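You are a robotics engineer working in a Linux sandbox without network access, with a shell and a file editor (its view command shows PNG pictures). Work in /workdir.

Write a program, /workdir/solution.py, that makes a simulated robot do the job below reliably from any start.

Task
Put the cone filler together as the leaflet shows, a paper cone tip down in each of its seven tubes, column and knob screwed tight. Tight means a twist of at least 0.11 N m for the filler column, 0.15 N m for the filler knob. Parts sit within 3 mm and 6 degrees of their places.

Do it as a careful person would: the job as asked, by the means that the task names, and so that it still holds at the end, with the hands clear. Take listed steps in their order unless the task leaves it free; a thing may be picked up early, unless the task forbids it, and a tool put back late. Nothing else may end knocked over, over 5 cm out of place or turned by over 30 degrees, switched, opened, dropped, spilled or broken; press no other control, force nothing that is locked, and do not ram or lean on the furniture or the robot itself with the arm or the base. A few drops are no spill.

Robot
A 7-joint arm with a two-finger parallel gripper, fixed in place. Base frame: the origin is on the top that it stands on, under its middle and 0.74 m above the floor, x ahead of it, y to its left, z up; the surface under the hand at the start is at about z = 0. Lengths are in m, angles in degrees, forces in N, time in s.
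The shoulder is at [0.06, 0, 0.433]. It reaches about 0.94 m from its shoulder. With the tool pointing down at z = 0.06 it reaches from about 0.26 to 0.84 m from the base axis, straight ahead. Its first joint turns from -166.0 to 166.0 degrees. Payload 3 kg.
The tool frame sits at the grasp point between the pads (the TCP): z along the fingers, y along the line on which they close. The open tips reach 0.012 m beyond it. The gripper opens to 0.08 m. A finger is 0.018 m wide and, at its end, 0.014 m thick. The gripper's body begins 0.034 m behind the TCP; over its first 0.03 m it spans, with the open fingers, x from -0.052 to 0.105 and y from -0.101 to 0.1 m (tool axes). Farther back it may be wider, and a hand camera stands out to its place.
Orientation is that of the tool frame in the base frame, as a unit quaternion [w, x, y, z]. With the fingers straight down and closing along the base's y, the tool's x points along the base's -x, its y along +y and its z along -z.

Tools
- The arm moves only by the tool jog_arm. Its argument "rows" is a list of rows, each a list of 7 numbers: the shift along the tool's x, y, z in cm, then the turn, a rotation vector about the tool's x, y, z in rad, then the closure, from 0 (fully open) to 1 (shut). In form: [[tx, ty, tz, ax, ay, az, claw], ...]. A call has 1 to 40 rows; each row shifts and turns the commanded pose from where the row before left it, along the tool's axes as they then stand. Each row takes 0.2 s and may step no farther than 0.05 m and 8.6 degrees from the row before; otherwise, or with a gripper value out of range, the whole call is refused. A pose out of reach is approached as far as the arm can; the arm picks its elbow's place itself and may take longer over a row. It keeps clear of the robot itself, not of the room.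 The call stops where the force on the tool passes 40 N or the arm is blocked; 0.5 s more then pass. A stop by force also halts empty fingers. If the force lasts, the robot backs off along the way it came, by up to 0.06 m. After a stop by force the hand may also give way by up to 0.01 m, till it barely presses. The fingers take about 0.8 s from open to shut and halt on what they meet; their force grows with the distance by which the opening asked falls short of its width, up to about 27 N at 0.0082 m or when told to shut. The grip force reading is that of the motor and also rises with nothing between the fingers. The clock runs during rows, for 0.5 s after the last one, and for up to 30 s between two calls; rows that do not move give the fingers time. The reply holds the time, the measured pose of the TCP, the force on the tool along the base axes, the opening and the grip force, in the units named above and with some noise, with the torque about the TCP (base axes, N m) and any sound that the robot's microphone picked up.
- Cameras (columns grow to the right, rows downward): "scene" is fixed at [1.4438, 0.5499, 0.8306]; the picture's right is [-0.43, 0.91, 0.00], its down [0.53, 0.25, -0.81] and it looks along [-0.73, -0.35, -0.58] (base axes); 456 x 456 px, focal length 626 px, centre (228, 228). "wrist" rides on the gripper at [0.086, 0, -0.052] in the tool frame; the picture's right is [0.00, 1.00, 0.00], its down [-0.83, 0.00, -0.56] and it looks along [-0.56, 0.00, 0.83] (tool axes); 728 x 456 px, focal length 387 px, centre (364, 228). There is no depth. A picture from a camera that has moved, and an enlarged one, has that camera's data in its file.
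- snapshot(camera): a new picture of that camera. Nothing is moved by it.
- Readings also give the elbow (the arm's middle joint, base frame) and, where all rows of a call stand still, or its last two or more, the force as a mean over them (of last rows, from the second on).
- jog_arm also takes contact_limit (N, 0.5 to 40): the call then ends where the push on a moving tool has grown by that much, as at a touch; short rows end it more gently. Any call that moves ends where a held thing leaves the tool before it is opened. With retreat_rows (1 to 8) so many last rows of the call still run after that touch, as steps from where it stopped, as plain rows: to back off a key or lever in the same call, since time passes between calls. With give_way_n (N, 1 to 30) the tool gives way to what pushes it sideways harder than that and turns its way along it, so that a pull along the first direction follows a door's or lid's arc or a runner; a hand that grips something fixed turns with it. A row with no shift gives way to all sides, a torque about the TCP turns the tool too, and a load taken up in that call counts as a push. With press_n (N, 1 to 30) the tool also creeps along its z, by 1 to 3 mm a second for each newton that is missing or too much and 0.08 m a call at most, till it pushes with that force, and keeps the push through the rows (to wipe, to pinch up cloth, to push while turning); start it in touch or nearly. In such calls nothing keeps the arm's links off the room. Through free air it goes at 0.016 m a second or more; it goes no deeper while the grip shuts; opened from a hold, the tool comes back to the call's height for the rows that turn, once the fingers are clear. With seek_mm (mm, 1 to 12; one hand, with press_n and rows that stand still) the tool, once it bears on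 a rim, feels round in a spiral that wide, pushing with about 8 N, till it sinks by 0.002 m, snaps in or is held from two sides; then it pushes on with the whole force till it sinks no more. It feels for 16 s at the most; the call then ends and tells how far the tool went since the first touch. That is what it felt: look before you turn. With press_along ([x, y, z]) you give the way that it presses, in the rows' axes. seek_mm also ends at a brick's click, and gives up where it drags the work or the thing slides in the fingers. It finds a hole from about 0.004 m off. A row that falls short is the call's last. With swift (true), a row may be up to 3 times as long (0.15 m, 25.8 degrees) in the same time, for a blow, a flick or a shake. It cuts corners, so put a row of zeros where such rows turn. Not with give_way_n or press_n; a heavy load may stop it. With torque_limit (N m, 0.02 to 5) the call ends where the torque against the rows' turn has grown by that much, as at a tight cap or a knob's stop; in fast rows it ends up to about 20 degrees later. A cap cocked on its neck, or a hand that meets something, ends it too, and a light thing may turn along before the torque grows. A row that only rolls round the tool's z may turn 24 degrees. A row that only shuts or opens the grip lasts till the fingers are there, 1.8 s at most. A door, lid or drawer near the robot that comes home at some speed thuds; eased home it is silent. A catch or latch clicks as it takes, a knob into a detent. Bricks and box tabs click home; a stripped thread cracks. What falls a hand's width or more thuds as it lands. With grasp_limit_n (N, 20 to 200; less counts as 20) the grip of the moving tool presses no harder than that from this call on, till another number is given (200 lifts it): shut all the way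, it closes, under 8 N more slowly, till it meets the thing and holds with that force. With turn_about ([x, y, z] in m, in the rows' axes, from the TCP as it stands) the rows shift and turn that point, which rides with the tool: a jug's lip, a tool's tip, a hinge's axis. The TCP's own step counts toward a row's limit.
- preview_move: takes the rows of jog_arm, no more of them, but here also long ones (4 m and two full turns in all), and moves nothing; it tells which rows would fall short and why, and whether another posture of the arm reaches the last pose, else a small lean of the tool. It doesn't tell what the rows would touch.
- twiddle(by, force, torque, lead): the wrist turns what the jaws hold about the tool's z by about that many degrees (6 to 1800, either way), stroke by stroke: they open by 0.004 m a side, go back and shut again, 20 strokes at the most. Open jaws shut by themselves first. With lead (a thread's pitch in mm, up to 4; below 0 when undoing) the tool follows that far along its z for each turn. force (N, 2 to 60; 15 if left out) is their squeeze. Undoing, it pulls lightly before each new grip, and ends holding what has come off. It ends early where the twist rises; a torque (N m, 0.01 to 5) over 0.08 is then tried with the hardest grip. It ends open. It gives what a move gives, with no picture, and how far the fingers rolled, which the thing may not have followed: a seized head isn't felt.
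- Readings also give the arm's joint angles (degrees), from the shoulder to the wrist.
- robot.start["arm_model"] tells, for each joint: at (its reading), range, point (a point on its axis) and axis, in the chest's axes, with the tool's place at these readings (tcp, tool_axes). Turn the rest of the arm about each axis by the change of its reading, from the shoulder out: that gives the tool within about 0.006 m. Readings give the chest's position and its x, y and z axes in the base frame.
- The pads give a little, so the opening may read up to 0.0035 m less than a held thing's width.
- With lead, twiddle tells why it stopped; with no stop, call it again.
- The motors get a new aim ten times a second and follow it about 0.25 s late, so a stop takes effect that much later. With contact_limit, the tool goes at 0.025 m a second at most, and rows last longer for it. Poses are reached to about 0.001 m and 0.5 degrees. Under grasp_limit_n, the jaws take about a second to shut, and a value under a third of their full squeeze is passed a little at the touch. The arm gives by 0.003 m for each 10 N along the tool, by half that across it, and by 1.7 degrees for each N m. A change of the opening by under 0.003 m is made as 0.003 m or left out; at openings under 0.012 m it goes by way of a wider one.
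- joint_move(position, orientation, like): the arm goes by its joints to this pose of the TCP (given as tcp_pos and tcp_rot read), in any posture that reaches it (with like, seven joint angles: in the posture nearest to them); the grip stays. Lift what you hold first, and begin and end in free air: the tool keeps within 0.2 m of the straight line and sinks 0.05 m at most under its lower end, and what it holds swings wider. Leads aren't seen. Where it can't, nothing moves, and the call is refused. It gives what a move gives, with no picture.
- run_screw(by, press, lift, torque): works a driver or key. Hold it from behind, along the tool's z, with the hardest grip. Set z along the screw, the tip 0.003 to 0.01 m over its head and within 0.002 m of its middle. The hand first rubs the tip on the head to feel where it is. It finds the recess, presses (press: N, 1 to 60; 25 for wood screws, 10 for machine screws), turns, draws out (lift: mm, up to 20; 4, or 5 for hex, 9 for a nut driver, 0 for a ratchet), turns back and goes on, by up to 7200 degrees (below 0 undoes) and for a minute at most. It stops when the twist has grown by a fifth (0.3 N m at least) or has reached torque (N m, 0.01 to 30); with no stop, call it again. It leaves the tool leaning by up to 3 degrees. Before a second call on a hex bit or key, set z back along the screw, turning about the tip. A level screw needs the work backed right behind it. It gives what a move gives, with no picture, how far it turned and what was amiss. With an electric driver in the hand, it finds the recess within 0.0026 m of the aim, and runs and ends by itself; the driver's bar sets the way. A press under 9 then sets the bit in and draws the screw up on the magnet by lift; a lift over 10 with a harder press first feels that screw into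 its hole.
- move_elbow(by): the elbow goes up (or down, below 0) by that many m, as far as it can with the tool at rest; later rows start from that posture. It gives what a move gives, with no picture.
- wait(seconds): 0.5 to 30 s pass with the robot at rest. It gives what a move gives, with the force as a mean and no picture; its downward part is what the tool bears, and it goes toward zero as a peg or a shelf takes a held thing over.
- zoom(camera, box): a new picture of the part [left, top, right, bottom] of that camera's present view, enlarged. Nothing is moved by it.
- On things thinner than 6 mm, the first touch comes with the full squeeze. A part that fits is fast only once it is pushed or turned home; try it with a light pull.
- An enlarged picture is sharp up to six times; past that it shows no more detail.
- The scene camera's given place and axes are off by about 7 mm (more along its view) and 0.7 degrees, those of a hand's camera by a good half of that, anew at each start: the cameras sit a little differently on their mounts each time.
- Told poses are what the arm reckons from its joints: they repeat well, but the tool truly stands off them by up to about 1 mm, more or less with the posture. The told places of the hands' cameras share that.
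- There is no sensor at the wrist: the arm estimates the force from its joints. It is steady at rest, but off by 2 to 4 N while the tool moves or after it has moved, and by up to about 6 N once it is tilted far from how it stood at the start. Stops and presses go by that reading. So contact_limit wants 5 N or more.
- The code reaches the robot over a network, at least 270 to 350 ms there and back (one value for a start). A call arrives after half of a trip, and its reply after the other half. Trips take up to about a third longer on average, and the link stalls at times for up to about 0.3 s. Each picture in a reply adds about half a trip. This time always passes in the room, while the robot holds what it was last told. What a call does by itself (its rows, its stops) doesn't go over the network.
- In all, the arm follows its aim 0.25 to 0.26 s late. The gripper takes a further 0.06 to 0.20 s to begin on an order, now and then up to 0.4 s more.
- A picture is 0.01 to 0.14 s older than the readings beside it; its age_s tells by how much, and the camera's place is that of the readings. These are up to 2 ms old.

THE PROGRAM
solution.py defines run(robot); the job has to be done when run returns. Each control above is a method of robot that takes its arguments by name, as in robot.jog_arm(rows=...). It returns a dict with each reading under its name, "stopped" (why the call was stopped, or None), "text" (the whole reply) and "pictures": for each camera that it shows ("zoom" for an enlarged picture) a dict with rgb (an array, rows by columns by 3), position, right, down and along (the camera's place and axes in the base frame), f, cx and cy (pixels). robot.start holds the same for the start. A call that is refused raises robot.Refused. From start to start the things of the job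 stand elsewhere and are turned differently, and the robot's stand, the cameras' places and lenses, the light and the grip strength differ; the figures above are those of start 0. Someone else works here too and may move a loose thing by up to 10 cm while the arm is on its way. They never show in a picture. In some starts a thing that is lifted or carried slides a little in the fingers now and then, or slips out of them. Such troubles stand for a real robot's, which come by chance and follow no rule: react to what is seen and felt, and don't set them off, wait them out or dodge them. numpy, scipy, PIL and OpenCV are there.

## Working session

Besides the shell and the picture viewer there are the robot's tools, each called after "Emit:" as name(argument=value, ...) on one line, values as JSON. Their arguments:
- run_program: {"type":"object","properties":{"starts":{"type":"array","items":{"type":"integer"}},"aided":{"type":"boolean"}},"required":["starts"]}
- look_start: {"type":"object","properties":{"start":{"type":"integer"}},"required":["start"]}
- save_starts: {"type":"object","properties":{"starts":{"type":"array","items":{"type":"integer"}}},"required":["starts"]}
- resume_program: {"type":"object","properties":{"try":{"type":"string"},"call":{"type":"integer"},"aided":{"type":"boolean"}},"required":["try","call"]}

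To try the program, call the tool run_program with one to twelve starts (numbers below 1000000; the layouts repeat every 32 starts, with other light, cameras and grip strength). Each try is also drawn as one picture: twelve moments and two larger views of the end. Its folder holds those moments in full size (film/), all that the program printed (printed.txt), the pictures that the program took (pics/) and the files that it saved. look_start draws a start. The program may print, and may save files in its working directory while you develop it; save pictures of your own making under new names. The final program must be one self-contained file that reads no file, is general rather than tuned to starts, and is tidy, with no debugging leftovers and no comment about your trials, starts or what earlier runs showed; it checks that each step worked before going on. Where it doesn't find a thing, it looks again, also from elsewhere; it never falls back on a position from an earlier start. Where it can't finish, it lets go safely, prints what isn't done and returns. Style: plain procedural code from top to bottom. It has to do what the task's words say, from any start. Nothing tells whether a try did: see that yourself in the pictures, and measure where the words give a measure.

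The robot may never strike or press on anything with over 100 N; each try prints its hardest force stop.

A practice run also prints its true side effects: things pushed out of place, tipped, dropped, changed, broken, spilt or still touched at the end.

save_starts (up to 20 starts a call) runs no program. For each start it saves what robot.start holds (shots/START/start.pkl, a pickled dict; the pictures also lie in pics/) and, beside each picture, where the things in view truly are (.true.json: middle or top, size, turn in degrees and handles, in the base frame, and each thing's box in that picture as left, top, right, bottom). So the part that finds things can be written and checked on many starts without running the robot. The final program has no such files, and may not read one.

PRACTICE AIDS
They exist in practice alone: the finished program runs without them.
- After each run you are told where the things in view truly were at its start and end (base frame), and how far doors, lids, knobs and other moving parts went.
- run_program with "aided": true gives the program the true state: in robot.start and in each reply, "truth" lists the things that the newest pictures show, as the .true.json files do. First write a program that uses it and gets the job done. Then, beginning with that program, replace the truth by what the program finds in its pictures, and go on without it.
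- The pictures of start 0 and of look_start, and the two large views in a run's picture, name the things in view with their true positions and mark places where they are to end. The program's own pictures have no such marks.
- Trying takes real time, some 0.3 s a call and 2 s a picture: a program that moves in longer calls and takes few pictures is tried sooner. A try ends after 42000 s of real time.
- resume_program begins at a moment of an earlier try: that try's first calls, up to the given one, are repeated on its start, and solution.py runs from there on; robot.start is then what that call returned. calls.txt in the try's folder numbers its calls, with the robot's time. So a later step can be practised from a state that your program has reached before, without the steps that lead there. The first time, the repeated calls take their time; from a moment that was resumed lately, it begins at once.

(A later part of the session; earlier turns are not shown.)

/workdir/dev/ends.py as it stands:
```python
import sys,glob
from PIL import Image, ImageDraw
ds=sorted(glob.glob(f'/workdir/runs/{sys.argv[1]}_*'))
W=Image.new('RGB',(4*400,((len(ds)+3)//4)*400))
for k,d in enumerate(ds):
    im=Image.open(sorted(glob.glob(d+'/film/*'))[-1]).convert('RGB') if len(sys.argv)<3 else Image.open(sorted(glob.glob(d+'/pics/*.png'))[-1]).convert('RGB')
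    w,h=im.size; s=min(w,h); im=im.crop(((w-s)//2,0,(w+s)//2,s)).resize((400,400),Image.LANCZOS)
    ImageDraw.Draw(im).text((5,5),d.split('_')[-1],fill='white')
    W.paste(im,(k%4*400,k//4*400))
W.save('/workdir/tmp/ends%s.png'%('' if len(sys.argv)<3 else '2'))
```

Emit:
run_program(starts=[258,259,260,261,262,263,264,265,266,267,268,269])

```text
start 258: the program ran to its end; ended at 1351 s after 568 calls; force stops 0; side effects: none; picture: runs/097_start258/film.png
truly, at the start (base frame, m): filler base middle [0.266, -0.371, 0.017], turned -137.0 degrees; guide disc middle [0.455, -0.541, 0.011], turned -10.0 degrees; cone tube middle [0.581, -0.422, 0.059], turned 127.0 degrees; paper cone middle [0.328, -0.144, 0.061], turned 121.0 degrees; cone tube middle [0.556, -0.389, 0.059], turned 127.0 degrees; paper cone middle [0.306, -0.108, 0.061], turned 121.0 degrees; cone tube middle [0.53, -0.355, 0.059], turned 127.0 degrees; paper cone middle [0.284, -0.072, 0.061], turned 121.0 degrees; cone tube middle [0.505, -0.321, 0.059], turned 127.0 degrees; paper cone middle [0.262, -0.036, 0.061], turned 121.0 degrees; cone tube middle [0.528, -0.435, 0.059], turned 127.0 degrees; paper cone middle [0.274, -0.152, 0.061], turned 121.0 degrees; cone tube middle [0.503, -0.402, 0.059], turned 127.0 degrees; paper cone middle [0.252, -0.116, 0.061], turned 121.0 degrees; cone tube middle [0.478, -0.368, 0.059], turned 127.0 degrees; paper cone middle [0.231, -0.08, 0.061], turned 121.0 degrees
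truly, at the end (base frame, m): filler base middle [0.266, -0.371, 0.017], turned -137.0 degrees; guide disc middle [0.266, -0.371, 0.073], turned 17.0 degrees; cone tube middle [0.296, -0.403, 0.063], turned 83.0 degrees; paper cone middle [0.31, -0.369, 0.069], turned 93.0 degrees; paper cone middle [0.292, -0.337, 0.069], turned 134.0 degrees; paper cone middle [0.227, -0.356, 0.069], turned 1.0 degrees; cone tube middle [0.309, -0.368, 0.063], turned -168.0 degrees; paper cone middle [0.258, -0.413, 0.069], turned 56.0 degrees; cone tube middle [0.26, -0.414, 0.063], turned -159.0 degrees; paper cone middle [0.255, -0.329, 0.069], turned -150.0 degrees; paper cone middle [0.227, -0.392, 0.069], turned 74.0 degrees; cone tube middle [0.291, -0.336, 0.063], turned -102.0 degrees; paper cone middle [0.294, -0.404, 0.069], turned 101.0 degrees; filling dish middle [0.267, -0.371, 0.129], turned 119.0 degrees; filler knob middle [0.266, -0.371, 0.155], turned -173.0 degrees; peg block middle [0.394, -0.285, 0.011], turned 168.0 degrees
The cone filler is put together.

start 259: the program ran to its end; ended at 1363 s after 577 calls; force stops 0; side effects: none; picture: runs/097_start259/film.png
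truly, at the start (base frame, m): filler base middle [0.451, -0.028, 0.017], turned 56.0 degrees; guide disc middle [0.235, 0.085, 0.011], turned -85.0 degrees; cone tube middle [0.177, -0.152, 0.059], turned 27.0 degrees; paper cone middle [0.661, -0.146, 0.061], turned 3.0 degrees; cone tube middle [0.215, -0.132, 0.059], turned 27.0 degrees; paper cone middle [0.703, -0.144, 0.061], turned 3.0 degrees; cone tube middle [0.252, -0.113, 0.059], turned 27.0 degrees; paper cone middle [0.745, -0.142, 0.061], turned 3.0 degrees; cone tube middle [0.289, -0.094, 0.059], turned 27.0 degrees; paper cone middle [0.787, -0.139, 0.061], turned 3.0 degrees; cone tube middle [0.173, -0.097, 0.059], turned 27.0 degrees; paper cone middle [0.679, -0.095, 0.061], turned 3.0 degrees; cone tube middle [0.21, -0.078, 0.059], turned 27.0 degrees; paper cone middle [0.721, -0.093, 0.061], turned 3.0 degrees; cone tube middle [0.248, -0.059, 0.059], turned 27.0 degrees; paper cone middle [0.763, -0.091, 0.061], turned 3.0 degrees
truly, at the end (base frame, m): filler base middle [0.451, -0.028, 0.017], turned 56.0 degrees; guide disc middle [0.451, -0.028, 0.073], turned -100.0 degrees; cone tube middle [0.434, -0.068, 0.063], turned 8.0 degrees; paper cone middle [0.483, 0.0, 0.069], turned -13.0 degrees; paper cone middle [0.416, -0.001, 0.069], turned -17.0 degrees; paper cone middle [0.432, -0.067, 0.069], turned -81.0 degrees; paper cone middle [0.493, -0.036, 0.069], turned -19.0 degrees; cone tube middle [0.494, -0.034, 0.063], turned 111.0 degrees; paper cone middle [0.45, 0.015, 0.069], turned -16.0 degrees; cone tube middle [0.472, -0.065, 0.063], turned 7.0 degrees; paper cone middle [0.409, -0.039, 0.069], turned 55.0 degrees; cone tube middle [0.41, -0.04, 0.063], turned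 -58.0 degrees; paper cone middle [0.47, -0.066, 0.069], turned 41.0 degrees; filling dish middle [0.451, -0.027, 0.129], turned 155.0 degrees; filler knob middle [0.451, -0.028, 0.155], turned -127.0 degrees; peg block middle [0.494, -0.204, 0.011], turned 8.0 degrees
The cone filler is put together.

start 260: the program ran to its end; ended at 1624 s after 685 calls; force stops 0; side effects: none; picture: runs/097_start260/film.png
truly, at the start (base frame, m): filler base middle [0.275, 0.399, 0.017], turned 137.0 degrees; guide disc middle [0.487, 0.457, 0.011], turned 31.0 degrees; cone tube middle [0.434, 0.642, 0.059], turned -145.0 degrees; paper cone middle [0.089, 0.34, 0.061], turned -155.0 degrees; cone tube middle [0.4, 0.618, 0.059], turned -145.0 degrees; paper cone middle [0.051, 0.322, 0.061], turned -155.0 degrees; cone tube middle [0.365, 0.594, 0.059], turned -145.0 degrees; paper cone middle [0.013, 0.304, 0.061], turned -155.0 degrees; cone tube middle [0.331, 0.57, 0.059], turned -145.0 degrees; paper cone middle [-0.025, 0.286, 0.061], turned -155.0 degrees; cone tube middle [0.445, 0.589, 0.059], turned -145.0 degrees; paper cone middle [0.092, 0.286, 0.061], turned -155.0 degrees; cone tube middle [0.411, 0.565, 0.059], turned -145.0 degrees; paper cone middle [0.054, 0.268, 0.061], turned -155.0 degrees; cone tube middle [0.376, 0.541, 0.059], turned -145.0 degrees; paper cone middle [0.016, 0.25, 0.061], turned -155.0 degrees
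truly, at the end (base frame, m): filler base middle [0.275, 0.399, 0.017], turned 137.0 degrees; guide disc middle [0.275, 0.399, 0.073], turned 34.0 degrees; paper cone middle [0.315, 0.413, 0.069], turned -143.0 degrees; paper cone middle [0.291, 0.439, 0.069], turned -137.0 degrees; cone tube middle [0.251, 0.435, 0.063], turned -34.0 degrees; paper cone middle [0.252, 0.436, 0.069], turned -162.0 degrees; cone tube middle [0.288, 0.439, 0.063], turned -78.0 degrees; paper cone middle [0.232, 0.404, 0.069], turned -147.0 degrees; cone tube middle [0.232, 0.403, 0.063], turned 115.0 degrees; paper cone middle [0.244, 0.369, 0.069], turned -166.0 degrees; cone tube middle [0.312, 0.377, 0.063], turned -157.0 degrees; paper cone middle [0.279, 0.355, 0.069], turned 121.0 degrees; cone tube middle [0.315, 0.414, 0.063], turned -96.0 degrees; paper cone middle [0.311, 0.376, 0.069], turned 139.0 degrees; filling dish middle [0.275, 0.399, 0.129], turned -18.0 degrees; filler knob middle [0.275, 0.399, 0.155], turned -13.0 degrees
Setback: the tube slipped out of the fingers
Setback: no tube was found
The cone filler is put together.

start 261: the program ran to its end; ended at 1598 s after 652 calls; force stops 0; side effects: none; picture: runs/097_start261/film.png
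truly, at the start (base frame, m): filler base middle [0.471, 0.069, 0.017], turned 179.0 degrees; guide disc middle [0.793, -0.047, 0.011], turned 83.0 degrees; cone tube middle [0.824, 0.188, 0.059], turned 167.0 degrees; paper cone middle [0.306, 0.196, 0.061], turned 171.0 degrees; cone tube middle [0.783, 0.197, 0.059], turned 167.0 degrees; paper cone middle [0.264, 0.203, 0.061], turned 171.0 degrees; cone tube middle [0.742, 0.207, 0.059], turned 167.0 degrees; paper cone middle [0.223, 0.209, 0.061], turned 171.0 degrees; cone tube middle [0.701, 0.216, 0.059], turned 167.0 degrees; paper cone middle [0.181, 0.216, 0.061], turned 171.0 degrees; cone tube middle [0.793, 0.144, 0.059], turned 167.0 degrees; paper cone middle [0.278, 0.15, 0.061], turned 171.0 degrees; cone tube middle [0.752, 0.153, 0.059], turned 167.0 degrees; paper cone middle [0.236, 0.157, 0.061], turned 171.0 degrees; cone tube middle [0.711, 0.162, 0.059], turned 167.0 degrees; paper cone middle [0.195, 0.163, 0.061], turned 171.0 degrees
truly, at the end (base frame, m): filler base middle [0.471, 0.068, 0.017], turned 179.0 degrees; guide disc middle [0.471, 0.068, 0.073], turned -78.0 degrees; cone tube middle [0.504, 0.041, 0.063], turned 3.0 degrees; paper cone middle [0.513, 0.076, 0.069], turned -180.0 degrees; cone tube middle [0.47, 0.025, 0.063], turned -70.0 degrees; paper cone middle [0.491, 0.106, 0.069], turned 164.0 degrees; paper cone middle [0.455, 0.108, 0.069], turned -173.0 degrees; cone tube middle [0.49, 0.107, 0.063], turned -90.0 degrees; paper cone middle [0.437, 0.041, 0.069], turned 43.0 degrees; paper cone middle [0.43, 0.08, 0.069], turned 155.0 degrees; cone tube middle [0.453, 0.107, 0.063], turned 2.0 degrees; paper cone middle [0.469, 0.025, 0.069], turned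 136.0 degrees; cone tube middle [0.513, 0.077, 0.063], turned -125.0 degrees; paper cone middle [0.504, 0.04, 0.069], turned 145.0 degrees; filling dish middle [0.472, 0.069, 0.129], turned 78.0 degrees; filler knob middle [0.471, 0.068, 0.155], turned 117.0 degrees
Setback: the disc is not where it was
The cone filler is put together.

start 262: the program ran to its end; ended at 1387 s after 593 calls; force stops 0; side effects: none; picture: runs/097_start262/film.png
truly, at the start (base frame, m): filler base middle [0.428, -0.12, 0.017], turned -94.0 degrees; guide disc middle [0.213, -0.06, 0.011], turned 157.0 degrees; cone tube middle [0.157, -0.231, 0.059], turned -32.0 degrees; paper cone middle [0.67, -0.23, 0.061], turned 2.0 degrees; cone tube middle [0.193, -0.253, 0.059], turned -32.0 degrees; paper cone middle [0.712, -0.229, 0.061], turned 2.0 degrees; cone tube middle [0.228, -0.275, 0.059], turned -32.0 degrees; paper cone middle [0.754, -0.228, 0.061], turned 2.0 degrees; cone tube middle [0.264, -0.297, 0.059], turned -32.0 degrees; paper cone middle [0.796, -0.226, 0.061], turned 2.0 degrees; cone tube middle [0.201, -0.199, 0.059], turned -32.0 degrees; paper cone middle [0.69, -0.179, 0.061], turned 2.0 degrees; cone tube middle [0.237, -0.221, 0.059], turned -32.0 degrees; paper cone middle [0.732, -0.178, 0.061], turned 2.0 degrees; cone tube middle [0.273, -0.243, 0.059], turned -32.0 degrees; paper cone middle [0.774, -0.177, 0.061], turned 2.0 degrees
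truly, at the end (base frame, m): filler base middle [0.428, -0.12, 0.017], turned -95.0 degrees; guide disc middle [0.429, -0.121, 0.073], turned 111.0 degrees; cone tube middle [0.453, -0.157, 0.063], turned 39.0 degrees; paper cone middle [0.458, -0.089, 0.069], turned -25.0 degrees; cone tube middle [0.389, -0.136, 0.063], turned -64.0 degrees; paper cone middle [0.392, -0.099, 0.069], turned -62.0 degrees; cone tube middle [0.392, -0.099, 0.063], turned -137.0 degrees; paper cone middle [0.415, -0.161, 0.069], turned -90.0 degrees; cone tube middle [0.458, -0.089, 0.063], turned 34.0 degrees; paper cone middle [0.471, -0.124, 0.069], turned -2.0 degrees; cone tube middle [0.472, -0.124, 0.063], turned -54.0 degrees; paper cone middle [0.423, -0.078, 0.069], turned -3.0 degrees; cone tube middle [0.416, -0.162, 0.063], turned -39.0 degrees; paper cone middle [0.388, -0.135, 0.069], turned 70.0 degrees; cone tube middle [0.422, -0.078, 0.063], turned 17.0 degrees; paper cone middle [0.453, -0.158, 0.069], turned -7.0 degrees
The cone filler is put together.

start 263: the program ran to its end; ended at 1441 s after 609 calls; force stops 0; side effects: none; picture: runs/097_start263/film.png
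truly, at the start (base frame, m): filler base middle [0.541, 0.013, 0.017], turned -2.0 degrees; guide disc middle [0.717, 0.003, 0.011], turned -16.0 degrees; cone tube middle [0.836, 0.177, 0.059], turned 172.0 degrees; paper cone middle [0.42, 0.263, 0.061], turned -149.0 degrees; cone tube middle [0.795, 0.183, 0.059], turned 172.0 degrees; paper cone middle [0.384, 0.241, 0.061], turned -149.0 degrees; cone tube middle [0.753, 0.189, 0.059], turned 172.0 degrees; paper cone middle [0.348, 0.22, 0.061], turned -149.0 degrees; cone tube middle [0.712, 0.194, 0.059], turned 172.0 degrees; paper cone middle [0.312, 0.198, 0.061], turned -149.0 degrees; cone tube middle [0.809, 0.13, 0.059], turned 172.0 degrees; paper cone middle [0.428, 0.209, 0.061], turned -149.0 degrees; cone tube middle [0.767, 0.136, 0.059], turned 172.0 degrees; paper cone middle [0.392, 0.187, 0.061], turned -149.0 degrees; cone tube middle [0.725, 0.142, 0.059], turned 172.0 degrees; paper cone middle [0.356, 0.166, 0.061], turned -149.0 degrees
truly, at the end (base frame, m): filler base middle [0.541, 0.013, 0.017], turned -2.0 degrees; guide disc middle [0.541, 0.013, 0.073], turned -52.0 degrees; cone tube middle [0.583, 0.002, 0.063], turned -105.0 degrees; paper cone middle [0.575, 0.039, 0.069], turned 155.0 degrees; cone tube middle [0.521, -0.025, 0.063], turned -52.0 degrees; paper cone middle [0.509, 0.041, 0.069], turned 165.0 degrees; paper cone middle [0.521, -0.024, 0.069], turned 101.0 degrees; cone tube middle [0.543, 0.056, 0.063], turned -55.0 degrees; paper cone middle [0.583, 0.002, 0.069], turned -152.0 degrees; cone tube middle [0.558, -0.026, 0.063], turned -98.0 degrees; paper cone middle [0.542, 0.055, 0.069], turned 164.0 degrees; paper cone middle [0.497, 0.005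, 0.069], turned -131.0 degrees; cone tube middle [0.576, 0.038, 0.063], turned 80.0 degrees; paper cone middle [0.559, -0.026, 0.069], turned 177.0 degrees; filling dish middle [0.541, 0.013, 0.129], turned 0.0 degrees; filler knob middle [0.541, 0.013, 0.155], turned 2.0 degrees
Setback: the column slipped out of the fingers
The cone filler is put together.

start 264: the program ran to its end; ended at 1321 s after 586 calls; force stops 0; side effects: none; picture: runs/097_start264/film.png
truly, at the start (base frame, m): filler base middle [0.09, -0.528, 0.017], turned -68.0 degrees; guide disc middle [0.025, -0.762, 0.011], turned -12.0 degrees; cone tube middle [0.193, -0.829, 0.059], turned 78.0 degrees; paper cone middle [0.201, -0.327, 0.061], turned 99.0 degrees; cone tube middle [0.202, -0.788, 0.059], turned 78.0 degrees; paper cone middle [0.194, -0.285, 0.061], turned 99.0 degrees; cone tube middle [0.211, -0.747, 0.059], turned 78.0 degrees; paper cone middle [0.188, -0.244, 0.061], turned 99.0 degrees; cone tube middle [0.22, -0.706, 0.059], turned 78.0 degrees; paper cone middle [0.182, -0.202, 0.061], turned 99.0 degrees; cone tube middle [0.149, -0.798, 0.059], turned 78.0 degrees; paper cone middle [0.148, -0.314, 0.061], turned 99.0 degrees; cone tube middle [0.158, -0.757, 0.059], turned 78.0 degrees; paper cone middle [0.142, -0.272, 0.061], turned 99.0 degrees; cone tube middle [0.167, -0.716, 0.059], turned 78.0 degrees; paper cone middle [0.135, -0.231, 0.061], turned 99.0 degrees
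truly, at the end (base frame, m): filler base middle [0.09, -0.528, 0.017], turned -68.0 degrees; guide disc middle [0.091, -0.528, 0.073], turned -69.0 degrees; cone tube middle [0.128, -0.549, 0.063], turned -117.0 degrees; paper cone middle [0.13, -0.513, 0.069], turned 122.0 degrees; cone tube middle [0.061, -0.559, 0.063], turned -66.0 degrees; paper cone middle [0.067, -0.492, 0.069], turned -10.0 degrees; paper cone middle [0.06, -0.558, 0.069], turned 69.0 degrees; paper cone middle [0.129, -0.549, 0.069], turned 78.0 degrees; cone tube middle [0.097, -0.57, 0.063], turned -129.0 degrees; paper cone middle [0.104, -0.486, 0.069], turned 147.0 degrees; cone tube middle [0.048, -0.524, 0.063], turned -160.0 degrees; paper cone middle [0.048, -0.523, 0.069], turned 75.0 degrees; cone tube middle [0.131, -0.513, 0.063], turned 53.0 degrees; paper cone middle [0.097, -0.569, 0.069], turned 96.0 degrees; filling dish middle [0.09, -0.528, 0.129], turned -15.0 degrees; filler knob middle [0.09, -0.528, 0.155], turned -59.0 degrees
Setback: the tube slipped out of the fingers
The cone filler is put together.

start 265: the program ran to its end; ended at 1305 s after 567 calls; force stops 0; side effects: none; picture: runs/097_start265/film.png
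truly, at the start (base frame, m): filler base middle [0.5, -0.032, 0.017], turned 84.0 degrees; guide disc middle [0.772, -0.064, 0.011], turned 76.0 degrees; cone tube middle [0.784, 0.107, 0.059], turned 168.0 degrees; paper cone middle [0.34, 0.147, 0.061], turned 167.0 degrees; cone tube middle [0.743, 0.116, 0.059], turned 168.0 degrees; paper cone middle [0.299, 0.156, 0.061], turned 167.0 degrees; cone tube middle [0.702, 0.125, 0.059], turned 168.0 degrees; paper cone middle [0.258, 0.166, 0.061], turned 167.0 degrees; cone tube middle [0.661, 0.134, 0.059], turned 168.0 degrees; paper cone middle [0.217, 0.175, 0.061], turned 167.0 degrees; cone tube middle [0.753, 0.063, 0.059], turned 168.0 degrees; paper cone middle [0.308, 0.103, 0.061], turned 167.0 degrees; cone tube middle [0.712, 0.071, 0.059], turned 168.0 degrees; paper cone middle [0.267, 0.112, 0.061], turned 167.0 degrees; cone tube middle [0.671, 0.08, 0.059], turned 168.0 degrees; paper cone middle [0.226, 0.122, 0.061], turned 167.0 degrees
truly, at the end (base frame, m): filler base middle [0.5, -0.032, 0.017], turned 84.0 degrees; guide disc middle [0.5, -0.031, 0.073], turned -18.0 degrees; cone tube middle [0.536, -0.054, 0.063], turned 19.0 degrees; paper cone middle [0.539, -0.016, 0.069], turned 149.0 degrees; cone tube middle [0.47, -0.062, 0.063], turned 124.0 degrees; paper cone middle [0.512, 0.01, 0.069], turned 158.0 degrees; cone tube middle [0.477, 0.004, 0.063], turned 12.0 degrees; paper cone middle [0.459, -0.027, 0.069], turned -112.0 degrees; cone tube middle [0.54, -0.017, 0.063], turned -148.0 degrees; paper cone middle [0.505, -0.074, 0.069], turned 99.0 degrees; cone tube middle [0.505, -0.074, 0.063], turned -135.0 degrees; paper cone middle [0.475, 0.005, 0.069], turned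 -150.0 degrees; paper cone middle [0.47, -0.061, 0.069], turned 86.0 degrees; cone tube middle [0.513, 0.009, 0.063], turned -103.0 degrees; paper cone middle [0.535, -0.054, 0.069], turned 135.0 degrees; filling dish middle [0.5, -0.032, 0.129], turned 137.0 degrees
The cone filler is put together.

start 266: the program ran to its end; ended at 1403 s after 606 calls; force stops 0; side effects: none; picture: runs/097_start266/film.png
truly, at the start (base frame, m): filler base middle [0.526, 0.047, 0.017], turned 174.0 degrees; guide disc middle [0.818, 0.015, 0.011], turned -109.0 degrees; cone tube middle [0.816, 0.21, 0.059], turned -175.0 degrees; paper cone middle [0.299, 0.222, 0.061], turned -168.0 degrees; cone tube middle [0.774, 0.207, 0.059], turned -175.0 degrees; paper cone middle [0.258, 0.213, 0.061], turned -168.0 degrees; cone tube middle [0.732, 0.203, 0.059], turned -175.0 degrees; paper cone middle [0.217, 0.205, 0.061], turned -168.0 degrees; cone tube middle [0.69, 0.2, 0.059], turned -175.0 degrees; paper cone middle [0.176, 0.196, 0.061], turned -168.0 degrees; cone tube middle [0.799, 0.158, 0.059], turned -175.0 degrees; paper cone middle [0.289, 0.169, 0.061], turned -168.0 degrees; cone tube middle [0.757, 0.155, 0.059], turned -175.0 degrees; paper cone middle [0.248, 0.16, 0.061], turned -168.0 degrees; cone tube middle [0.715, 0.151, 0.059], turned -175.0 degrees; paper cone middle [0.207, 0.151, 0.061], turned -168.0 degrees
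truly, at the end (base frame, m): filler base middle [0.526, 0.047, 0.017], turned 174.0 degrees; guide disc middle [0.526, 0.047, 0.073], turned -83.0 degrees; cone tube middle [0.557, 0.016, 0.063], turned 14.0 degrees; paper cone middle [0.567, 0.051, 0.069], turned 154.0 degrees; paper cone middle [0.55, 0.083, 0.069], turned 154.0 degrees; cone tube middle [0.512, 0.087, 0.063], turned -2.0 degrees; paper cone middle [0.486, 0.062, 0.069], turned -132.0 degrees; cone tube middle [0.568, 0.052, 0.063], turned -152.0 degrees; paper cone middle [0.521, 0.004, 0.069], turned 141.0 degrees; paper cone middle [0.513, 0.088, 0.069], turned -144.0 degrees; paper cone middle [0.488, 0.024, 0.069], turned 66.0 degrees; cone tube middle [0.549, 0.083, 0.063], turned -109.0 degrees; paper cone middle [0.556, 0.016, 0.069], turned 155.0 degrees; filling dish middle [0.525, 0.047, 0.129], turned 177.0 degrees; filler knob middle [0.526, 0.047, 0.155], turned 140.0 degrees; leaflet middle [0.456, -0.204, 0.133], turned 177.0 degrees
The cone filler is put together.

start 267: the program ran to its end; ended at 1476 s after 609 calls; force stops 0; side effects: none; picture: runs/097_start267/film.png
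truly, at the start (base frame, m): filler base middle [0.028, -0.448, 0.017], turned 82.0 degrees; guide disc middle [-0.027, -0.682, 0.011], turned 88.0 degrees; cone tube middle [0.226, -0.729, 0.059], turned 108.0 degrees; paper cone middle [0.257, -0.333, 0.061], turned 81.0 degrees; cone tube middle [0.213, -0.69, 0.059], turned 108.0 degrees; paper cone middle [0.264, -0.291, 0.061], turned 81.0 degrees; cone tube middle [0.2, -0.65, 0.059], turned 108.0 degrees; paper cone middle [0.27, -0.25, 0.061], turned 81.0 degrees; cone tube middle [0.186, -0.61, 0.059], turned 108.0 degrees; paper cone middle [0.277, -0.208, 0.061], turned 81.0 degrees; cone tube middle [0.172, -0.725, 0.059], turned 108.0 degrees; paper cone middle [0.211, -0.304, 0.061], turned 81.0 degrees; cone tube middle [0.159, -0.685, 0.059], turned 108.0 degrees; paper cone middle [0.218, -0.263, 0.061], turned 81.0 degrees; cone tube middle [0.146, -0.645, 0.059], turned 108.0 degrees; paper cone middle [0.224, -0.221, 0.061], turned 81.0 degrees
truly, at the end (base frame, m): filler base middle [0.028, -0.448, 0.017], turned 82.0 degrees; guide disc middle [0.029, -0.448, 0.073], turned 133.0 degrees; cone tube middle [0.064, -0.472, 0.063], turned 1.0 degrees; paper cone middle [0.07, -0.436, 0.069], turned 38.0 degrees; cone tube middle [-0.003, -0.477, 0.063], turned -78.0 degrees; paper cone middle [0.045, -0.407, 0.069], turned 44.0 degrees; paper cone middle [-0.014, -0.441, 0.069], turned 1.0 degrees; cone tube middle [0.07, -0.435, 0.063], turned -9.0 degrees; paper cone middle [0.031, -0.49, 0.069], turned 42.0 degrees; cone tube middle [0.032, -0.491, 0.063], turned -131.0 degrees; paper cone middle [0.008, -0.41, 0.069], turned 133.0 degrees; cone tube middle [-0.014, -0.442, 0.063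], turned 9.0 degrees; paper cone middle [-0.003, -0.476, 0.069], turned 38.0 degrees; paper cone middle [0.063, -0.473, 0.069], turned 46.0 degrees; filling dish middle [0.028, -0.448, 0.129], turned 34.0 degrees; filler knob middle [0.028, -0.448, 0.155], turned 136.0 degrees
The cone filler is put together.

start 268: the program ran to its end; ended at 1254 s after 539 calls; force stops 0; side effects: none; picture: runs/097_start268/film.png
truly, at the start (base frame, m): filler base middle [0.428, -0.12, 0.017], turned 13.0 degrees; guide disc middle [0.216, 0.069, 0.011], turned -36.0 degrees; cone tube middle [0.104, -0.21, 0.059], turned -7.0 degrees; paper cone middle [0.614, -0.304, 0.061], turned 9.0 degrees; cone tube middle [0.146, -0.215, 0.059], turned -7.0 degrees; paper cone middle [0.655, -0.297, 0.061], turned 9.0 degrees; cone tube middle [0.187, -0.22, 0.059], turned -7.0 degrees; paper cone middle [0.697, -0.291, 0.061], turned 9.0 degrees; cone tube middle [0.229, -0.226, 0.059], turned -7.0 degrees; paper cone middle [0.738, -0.284, 0.061], turned 9.0 degrees; cone tube middle [0.131, -0.163, 0.059], turned -7.0 degrees; paper cone middle [0.627, -0.251, 0.061], turned 9.0 degrees; cone tube middle [0.173, -0.168, 0.059], turned -7.0 degrees; paper cone middle [0.668, -0.245, 0.061], turned 9.0 degrees; cone tube middle [0.215, -0.174, 0.059], turned -7.0 degrees; paper cone middle [0.71, -0.238, 0.061], turned 9.0 degrees
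truly, at the end (base frame, m): filler base middle [0.428, -0.12, 0.017], turned 12.0 degrees; guide disc middle [0.428, -0.121, 0.073], turned -38.0 degrees; cone tube middle [0.389, -0.139, 0.063], turned 0.0 degrees; paper cone middle [0.454, -0.088, 0.069], turned 70.0 degrees; cone tube middle [0.389, -0.101, 0.063], turned 115.0 degrees; paper cone middle [0.389, -0.101, 0.069], turned -5.0 degrees; cone tube middle [0.454, -0.087, 0.063], turned 16.0 degrees; paper cone middle [0.417, -0.162, 0.069], turned -79.0 degrees; paper cone middle [0.453, -0.153, 0.069], turned 9.0 degrees; cone tube middle [0.454, -0.154, 0.063], turned 97.0 degrees; paper cone middle [0.47, -0.12, 0.069], turned 3.0 degrees; cone tube middle [0.418, -0.162, 0.063], turned -36.0 degrees; paper cone middle [0.418, -0.078, 0.069], turned -7.0 degrees; cone tube middle [0.418, -0.078, 0.063], turned 64.0 degrees; paper cone middle [0.388, -0.14, 0.069], turned 142.0 degrees; filling dish middle [0.428, -0.12, 0.129], turned -88.0 degrees
The cone filler is put together.

start 269: the program ran to its end; ended at 1276 s after 559 calls; force stops 0; side effects: none; picture: runs/097_start269/film.png
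truly, at the start (base frame, m): filler base middle [0.507, 0.032, 0.017], turned 21.0 degrees; guide disc middle [0.701, -0.01, 0.011], turned 113.0 degrees; cone tube middle [0.852, 0.16, 0.059], turned 178.0 degrees; paper cone middle [0.322, 0.203, 0.061], turned 157.0 degrees; cone tube middle [0.81, 0.162, 0.059], turned 178.0 degrees; paper cone middle [0.284, 0.219, 0.061], turned 157.0 degrees; cone tube middle [0.768, 0.163, 0.059], turned 178.0 degrees; paper cone middle [0.245, 0.236, 0.061], turned 157.0 degrees; cone tube middle [0.726, 0.165, 0.059], turned 178.0 degrees; paper cone middle [0.206, 0.252, 0.061], turned 157.0 degrees; cone tube middle [0.829, 0.111, 0.059], turned 178.0 degrees; paper cone middle [0.283, 0.165, 0.061], turned 157.0 degrees; cone tube middle [0.787, 0.112, 0.059], turned 178.0 degrees; paper cone middle [0.244, 0.181, 0.061], turned 157.0 degrees; cone tube middle [0.745, 0.114, 0.059], turned 178.0 degrees; paper cone middle [0.206, 0.198, 0.061], turned 157.0 degrees
truly, at the end (base frame, m): filler base middle [0.507, 0.032, 0.017], turned 21.0 degrees; guide disc middle [0.507, 0.033, 0.073], turned 72.0 degrees; cone tube middle [0.538, 0.003, 0.063], turned 11.0 degrees; paper cone middle [0.551, 0.038, 0.069], turned 169.0 degrees; paper cone middle [0.53, 0.07, 0.069], turned 138.0 degrees; paper cone middle [0.493, 0.073, 0.069], turned 172.0 degrees; cone tube middle [0.55, 0.039, 0.063], turned 26.0 degrees; paper cone middle [0.467, 0.047, 0.069], turned 103.0 degrees; paper cone middle [0.471, 0.011, 0.069], turned 68.0 degrees; paper cone middle [0.502, -0.01, 0.069], turned 126.0 degrees; cone tube middle [0.529, 0.07, 0.063], turned -110.0 degrees; paper cone middle [0.537, 0.002, 0.069], turned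 105.0 degrees; filling dish middle [0.508, 0.033, 0.129], turned 173.0 degrees; filler knob middle [0.507, 0.032, 0.155], turned 152.0 degrees; leaflet middle [0.51, -0.225, 0.133], turned 179.0 degrees; peg block middle [0.522, 0.268, 0.011], turned -179.0 degrees
The cone filler is put together.
```

```bash
cd /workdir && python3 - <<'E'
P=360/7
d={258:(-137,17,119),259:(56,-100,155),260:(137,34,-18),261:(179,-78,78),262:(-95,111,None),263:(-2,-52,0),264:(-68,-69,-15),265:(84,-18,137),266:(174,-83,177),267:(82,133,34),268:(12,-38,-88),269:(21,72,173)}
w=lambda a:round((a+P/2)%P-P/2,1)
for k,(b,disc,dish) in d.items(): print(k,'disc',w(disc-b),'dish',None if dish is None else w(dish-b))
E
python3 dev/ends.py 097; python3 dev/ends.py 097 x; ls runs/097_start262 runs/097_start262/film; tail -3 runs/097_start262/calls.txt | cut -c1-200; cmp solution.py final_v17.py && echo same
```

```text
258 disc -0.3 dish -1.1
259 disc -1.7 dish -3.9
260 disc -0.1 dish -0.7
261 disc 0.1 dish 1.9
262 disc 0.3 dish None
263 disc 1.4 dish 2.0
264 disc -1.0 dish 1.6
265 disc 0.9 dish 1.6
266 disc 0.1 dish 3.0
267 disc -0.4 dish 3.4
268 disc 1.4 dish 2.9
269 disc -0.4 dish -2.3
runs/097_start262:
calls.txt
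film
film.png
pics
printed.txt
solution.py

runs/097_start262/film:
00_0s.png
01_31s.png
02_71s.png
03_108s.png
04_219s.png
05_352s.png
06_440s.png
07_607s.png
08_837s.png
09_1105s.png
10_1234s.png
11_1387s.png
591 1385.2 s joint_move
592 1385.5 s zoom
593 1387.0 s jog_arm
same
```

View /workdir/tmp/ends.png

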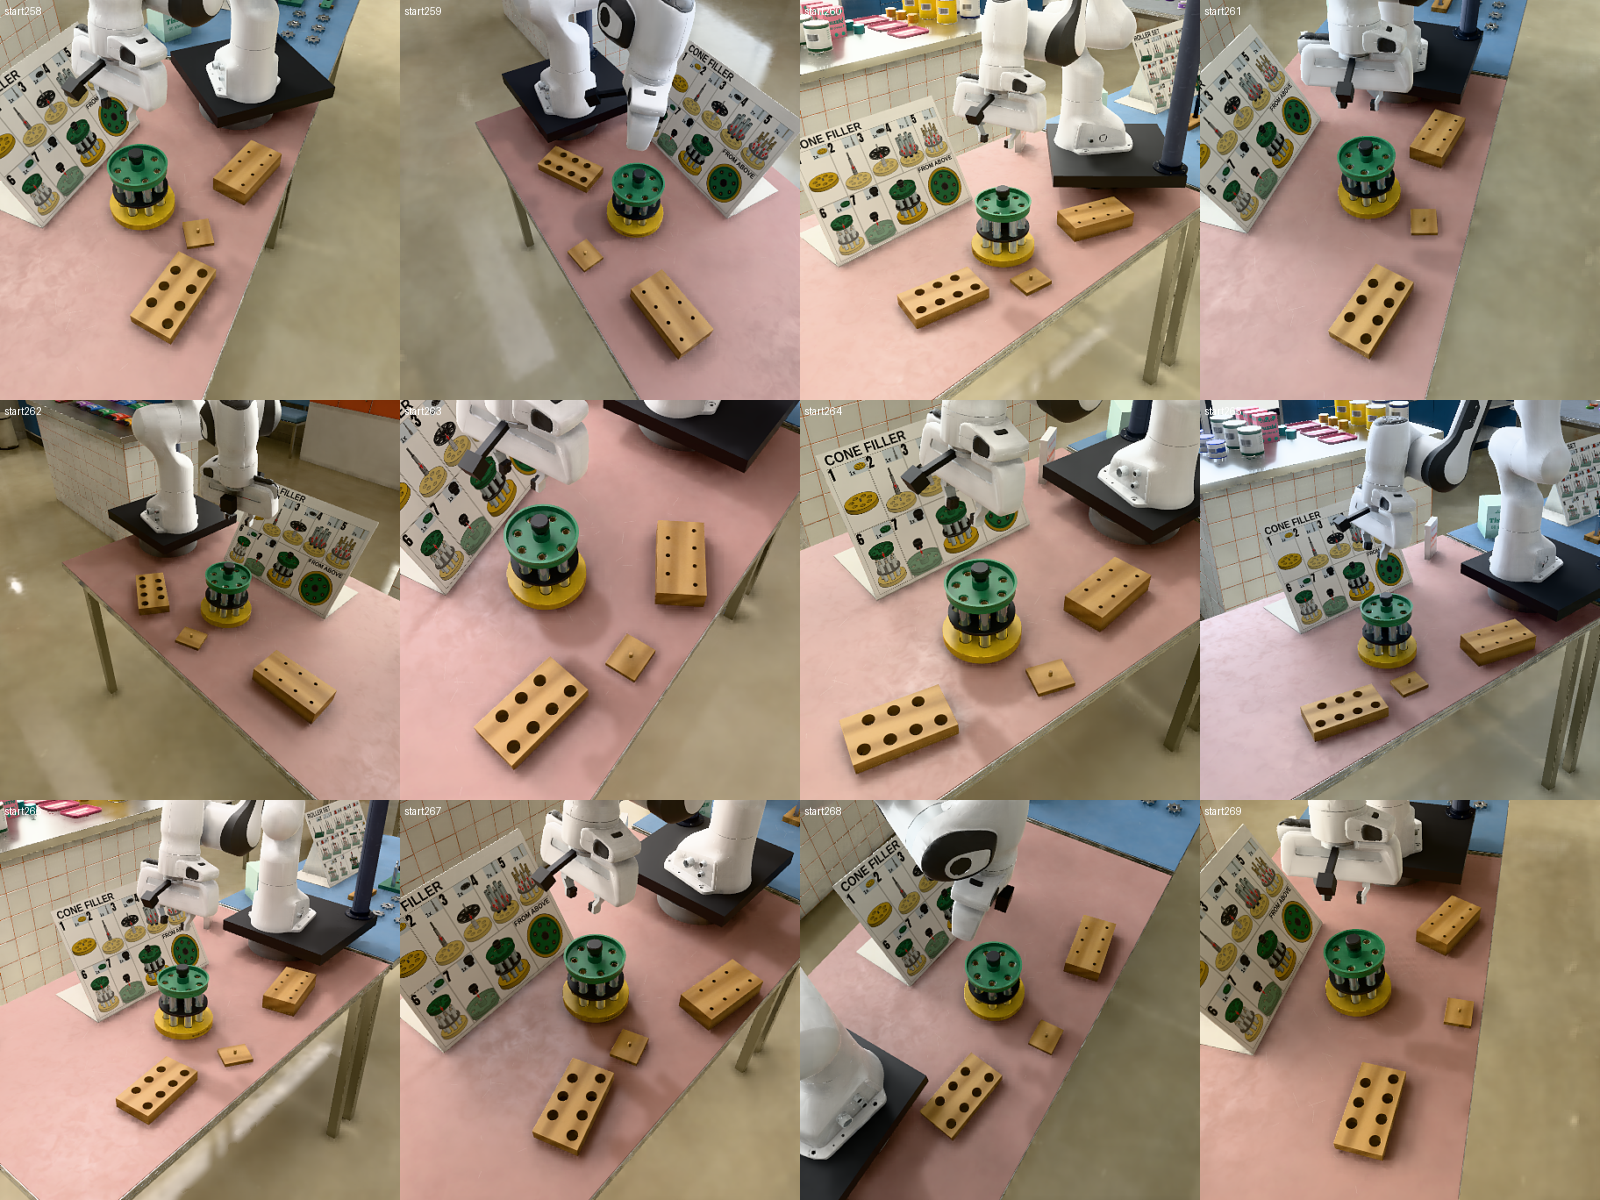

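View /workdir/tmp/ends2.png

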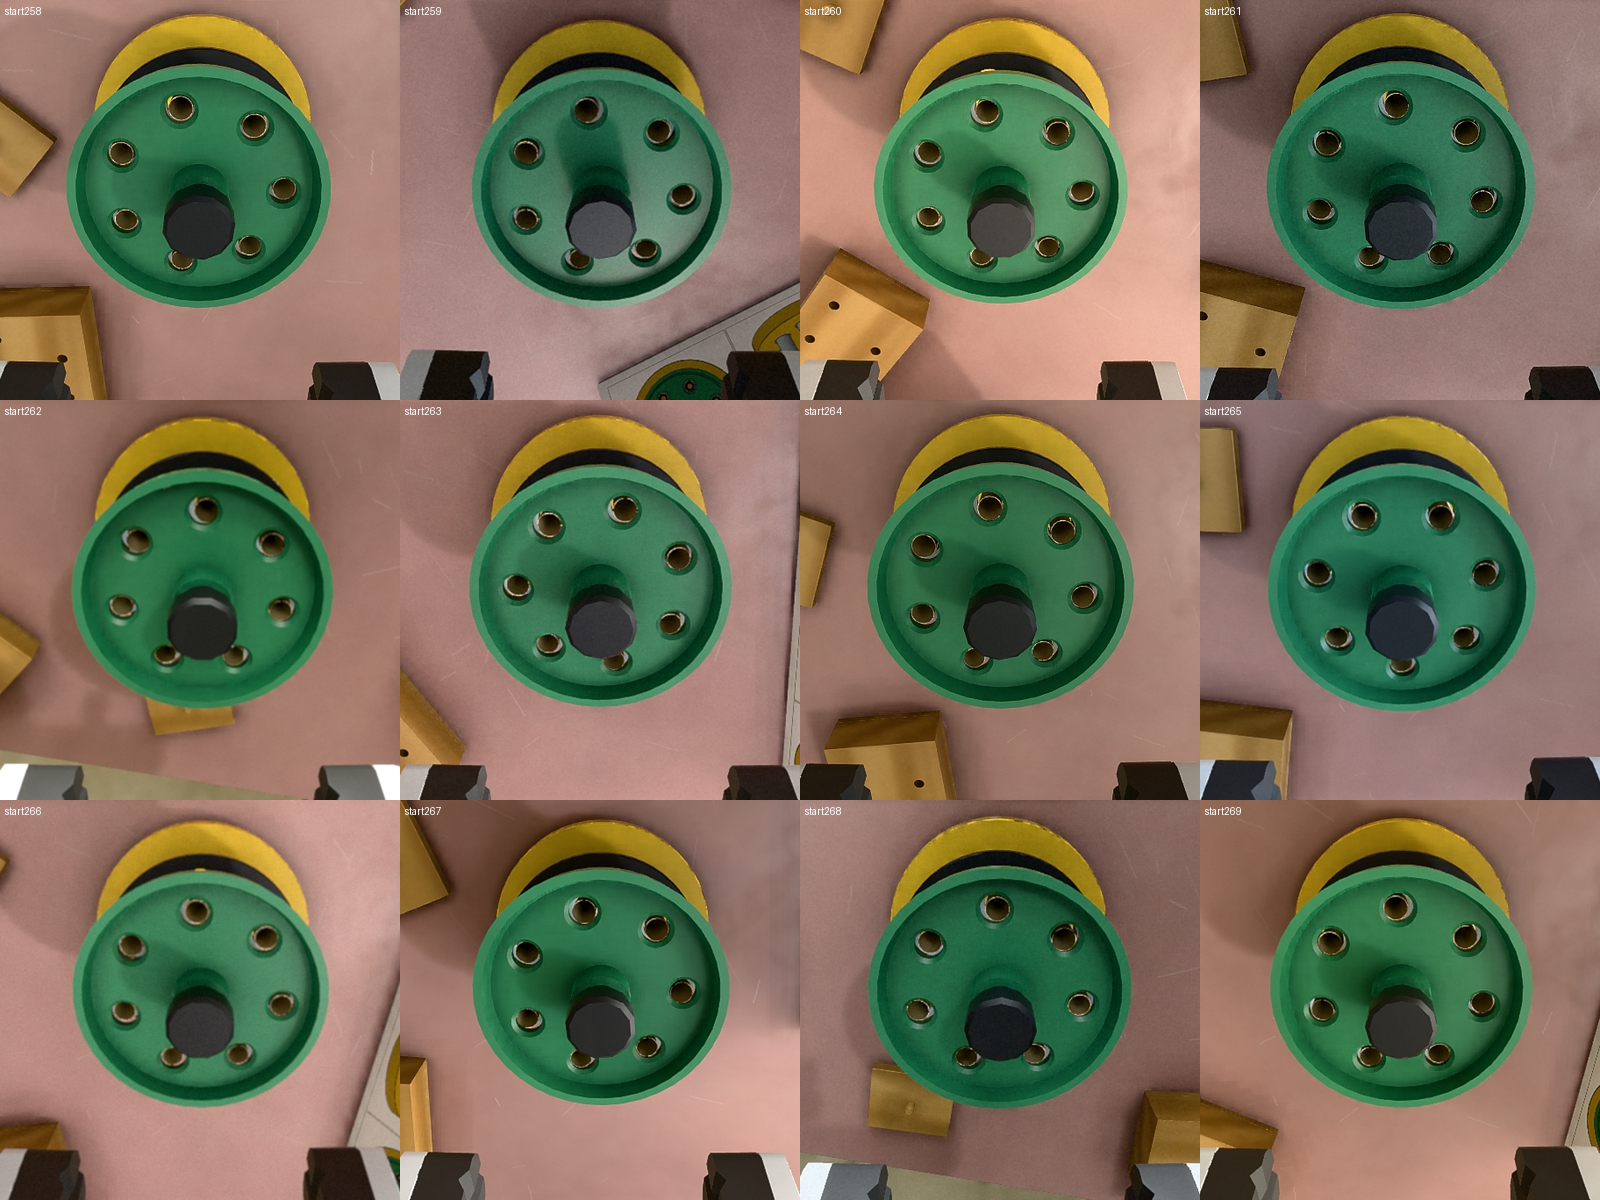

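```bash
cd /workdir && grep -n "#" solution.py | grep -v "^[0-9]*:# -----" | cut -c1-170; echo; grep -n -i -E "\b(open\(|pickle|truth|start [0-9]|trial|debug|tries|run [0-9]|sleep)\b" solution.py | cut -c1-160; echo; grep -n "print(" solution.py; head -30 solution.py; ls runs/097_start262/pics | tail -4
```

```text
49:# Every part is round. Its origin is the middle of its foot and its z is its axis. An outline is
50:# a table of edge points: place and tangent in a frame whose x faces the camera, and the offset
51:# of the hole that the point belongs to.
91:# In the hand, slim parts show their whole length, with the floor of a tube and the filter of a cone.
101:# A leaning hand also sees the near side of the knob that it holds.
104:# Heights and radii along those parts that can lie on their side.
108:# Points on the lying column, and points just beside it and beyond its ends.
113:# How steeply their axes can then rise from the foot.
276:# A stance is [x, y, z, heading, lean]: the hand camera faces the heading, and a lean turns the
277:# hand about the jaws' line so that the camera rises.
398:# Radius and height of the cylinders that make up each part, and of the holder round a slim one.
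403:# Opposite corners of the plate that the robot stands on, with the gap under it.
406:# Boxes in the tool's frame, as least and most x, y (mirrored) and z.
507:# The job's state is one dict: the robot, its last readings, its aim, and all that was found.
687:# For each part: the colour that gives it away, at which height and over which radius, the share
688:# of that patch which must show it, and the height at which the part's foot starts out.
693:# The same for what a part may have landed on: the bare table, the base, a rack.
916:# A part is 'loose' where it was laid out, a 'stray' anywhere else, 'held', or 'set' in the filler.
921:# Height of each part's foot in the finished filler, and of the mouth that it has to find.
924:# The least score of a part from afar, from close by, on its side, and in the filler.
1168:# Height of the grip over the part's foot, the part's width there, and the opening on the way in.
1171:# Height of the part's foot when it is let go on the filler, and the opening that lets it go.
1174:# How high the hand stops over a grip, and the foot of a part over the filler, before they sink straight down.
1358:# The twist that ends the screwing down, and the angle that is turned in long strokes before it.
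1362:# What the knob's twist has over the column's turns the column on, and the dish with it: the twists that
1363:# the fingers try on the thin column, and for each the angle by which the dish is then set back beforehand.
1604:# How far from its foot a lying part is taken to raise it, and the most that the hand can lean at the knob.
1607:# How far from its middle, and at which height, the fingertips press on a wide part to drag it.
1609:# The edge of the shut fingertips that is lowest when the hand leans, in the tool's frame.
1763:# Setbacks in a row, with no step gained, after which the job is given up.

1303:    """Tries how the held part may have slid or pivoted; returns the offset and turn that suit the views best.

436:def footprint(part):
455:            cylinders += footprint(part)
900:    known = [cylinder for part in parts if part['state'] != 'held' for cylinder in footprint(part) + holder(part)]
1058:               for middle, radius, _ in footprint(part))
1677:        room = min(gap(near, middle).min(initial=1.0) - radius for middle, radius, _ in footprint(laid))
1872:            print(f'Setback: {trouble}')
1877:    print('Not done: ' + ', '.join(open_steps(job)) if open_steps(job) else 'The cone filler is put together.')
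"""Puts the cone filler together: column, guide disc, tubes, cones, dish, knob."""
import contextlib
import itertools

import cv2
import numpy as np
from scipy import ndimage
from scipy.optimize import least_squares, minimize
from scipy.spatial.transform import Rotation

UP = np.array([0.0, 0.0, 1.0])
LEVEL = np.eye(3)


class Trouble(Exception):
    """A step did not work out."""


def unit(v):
    return v / np.maximum(np.linalg.norm(v, axis=-1, keepdims=True), 1e-12)


def turn(vector):
    return Rotation.from_rotvec(vector).as_matrix()


def spin(degrees):
    return turn(UP * np.radians(degrees))


642_zoom.json
642_zoom.png
644_zoom.json
644_zoom.png
```

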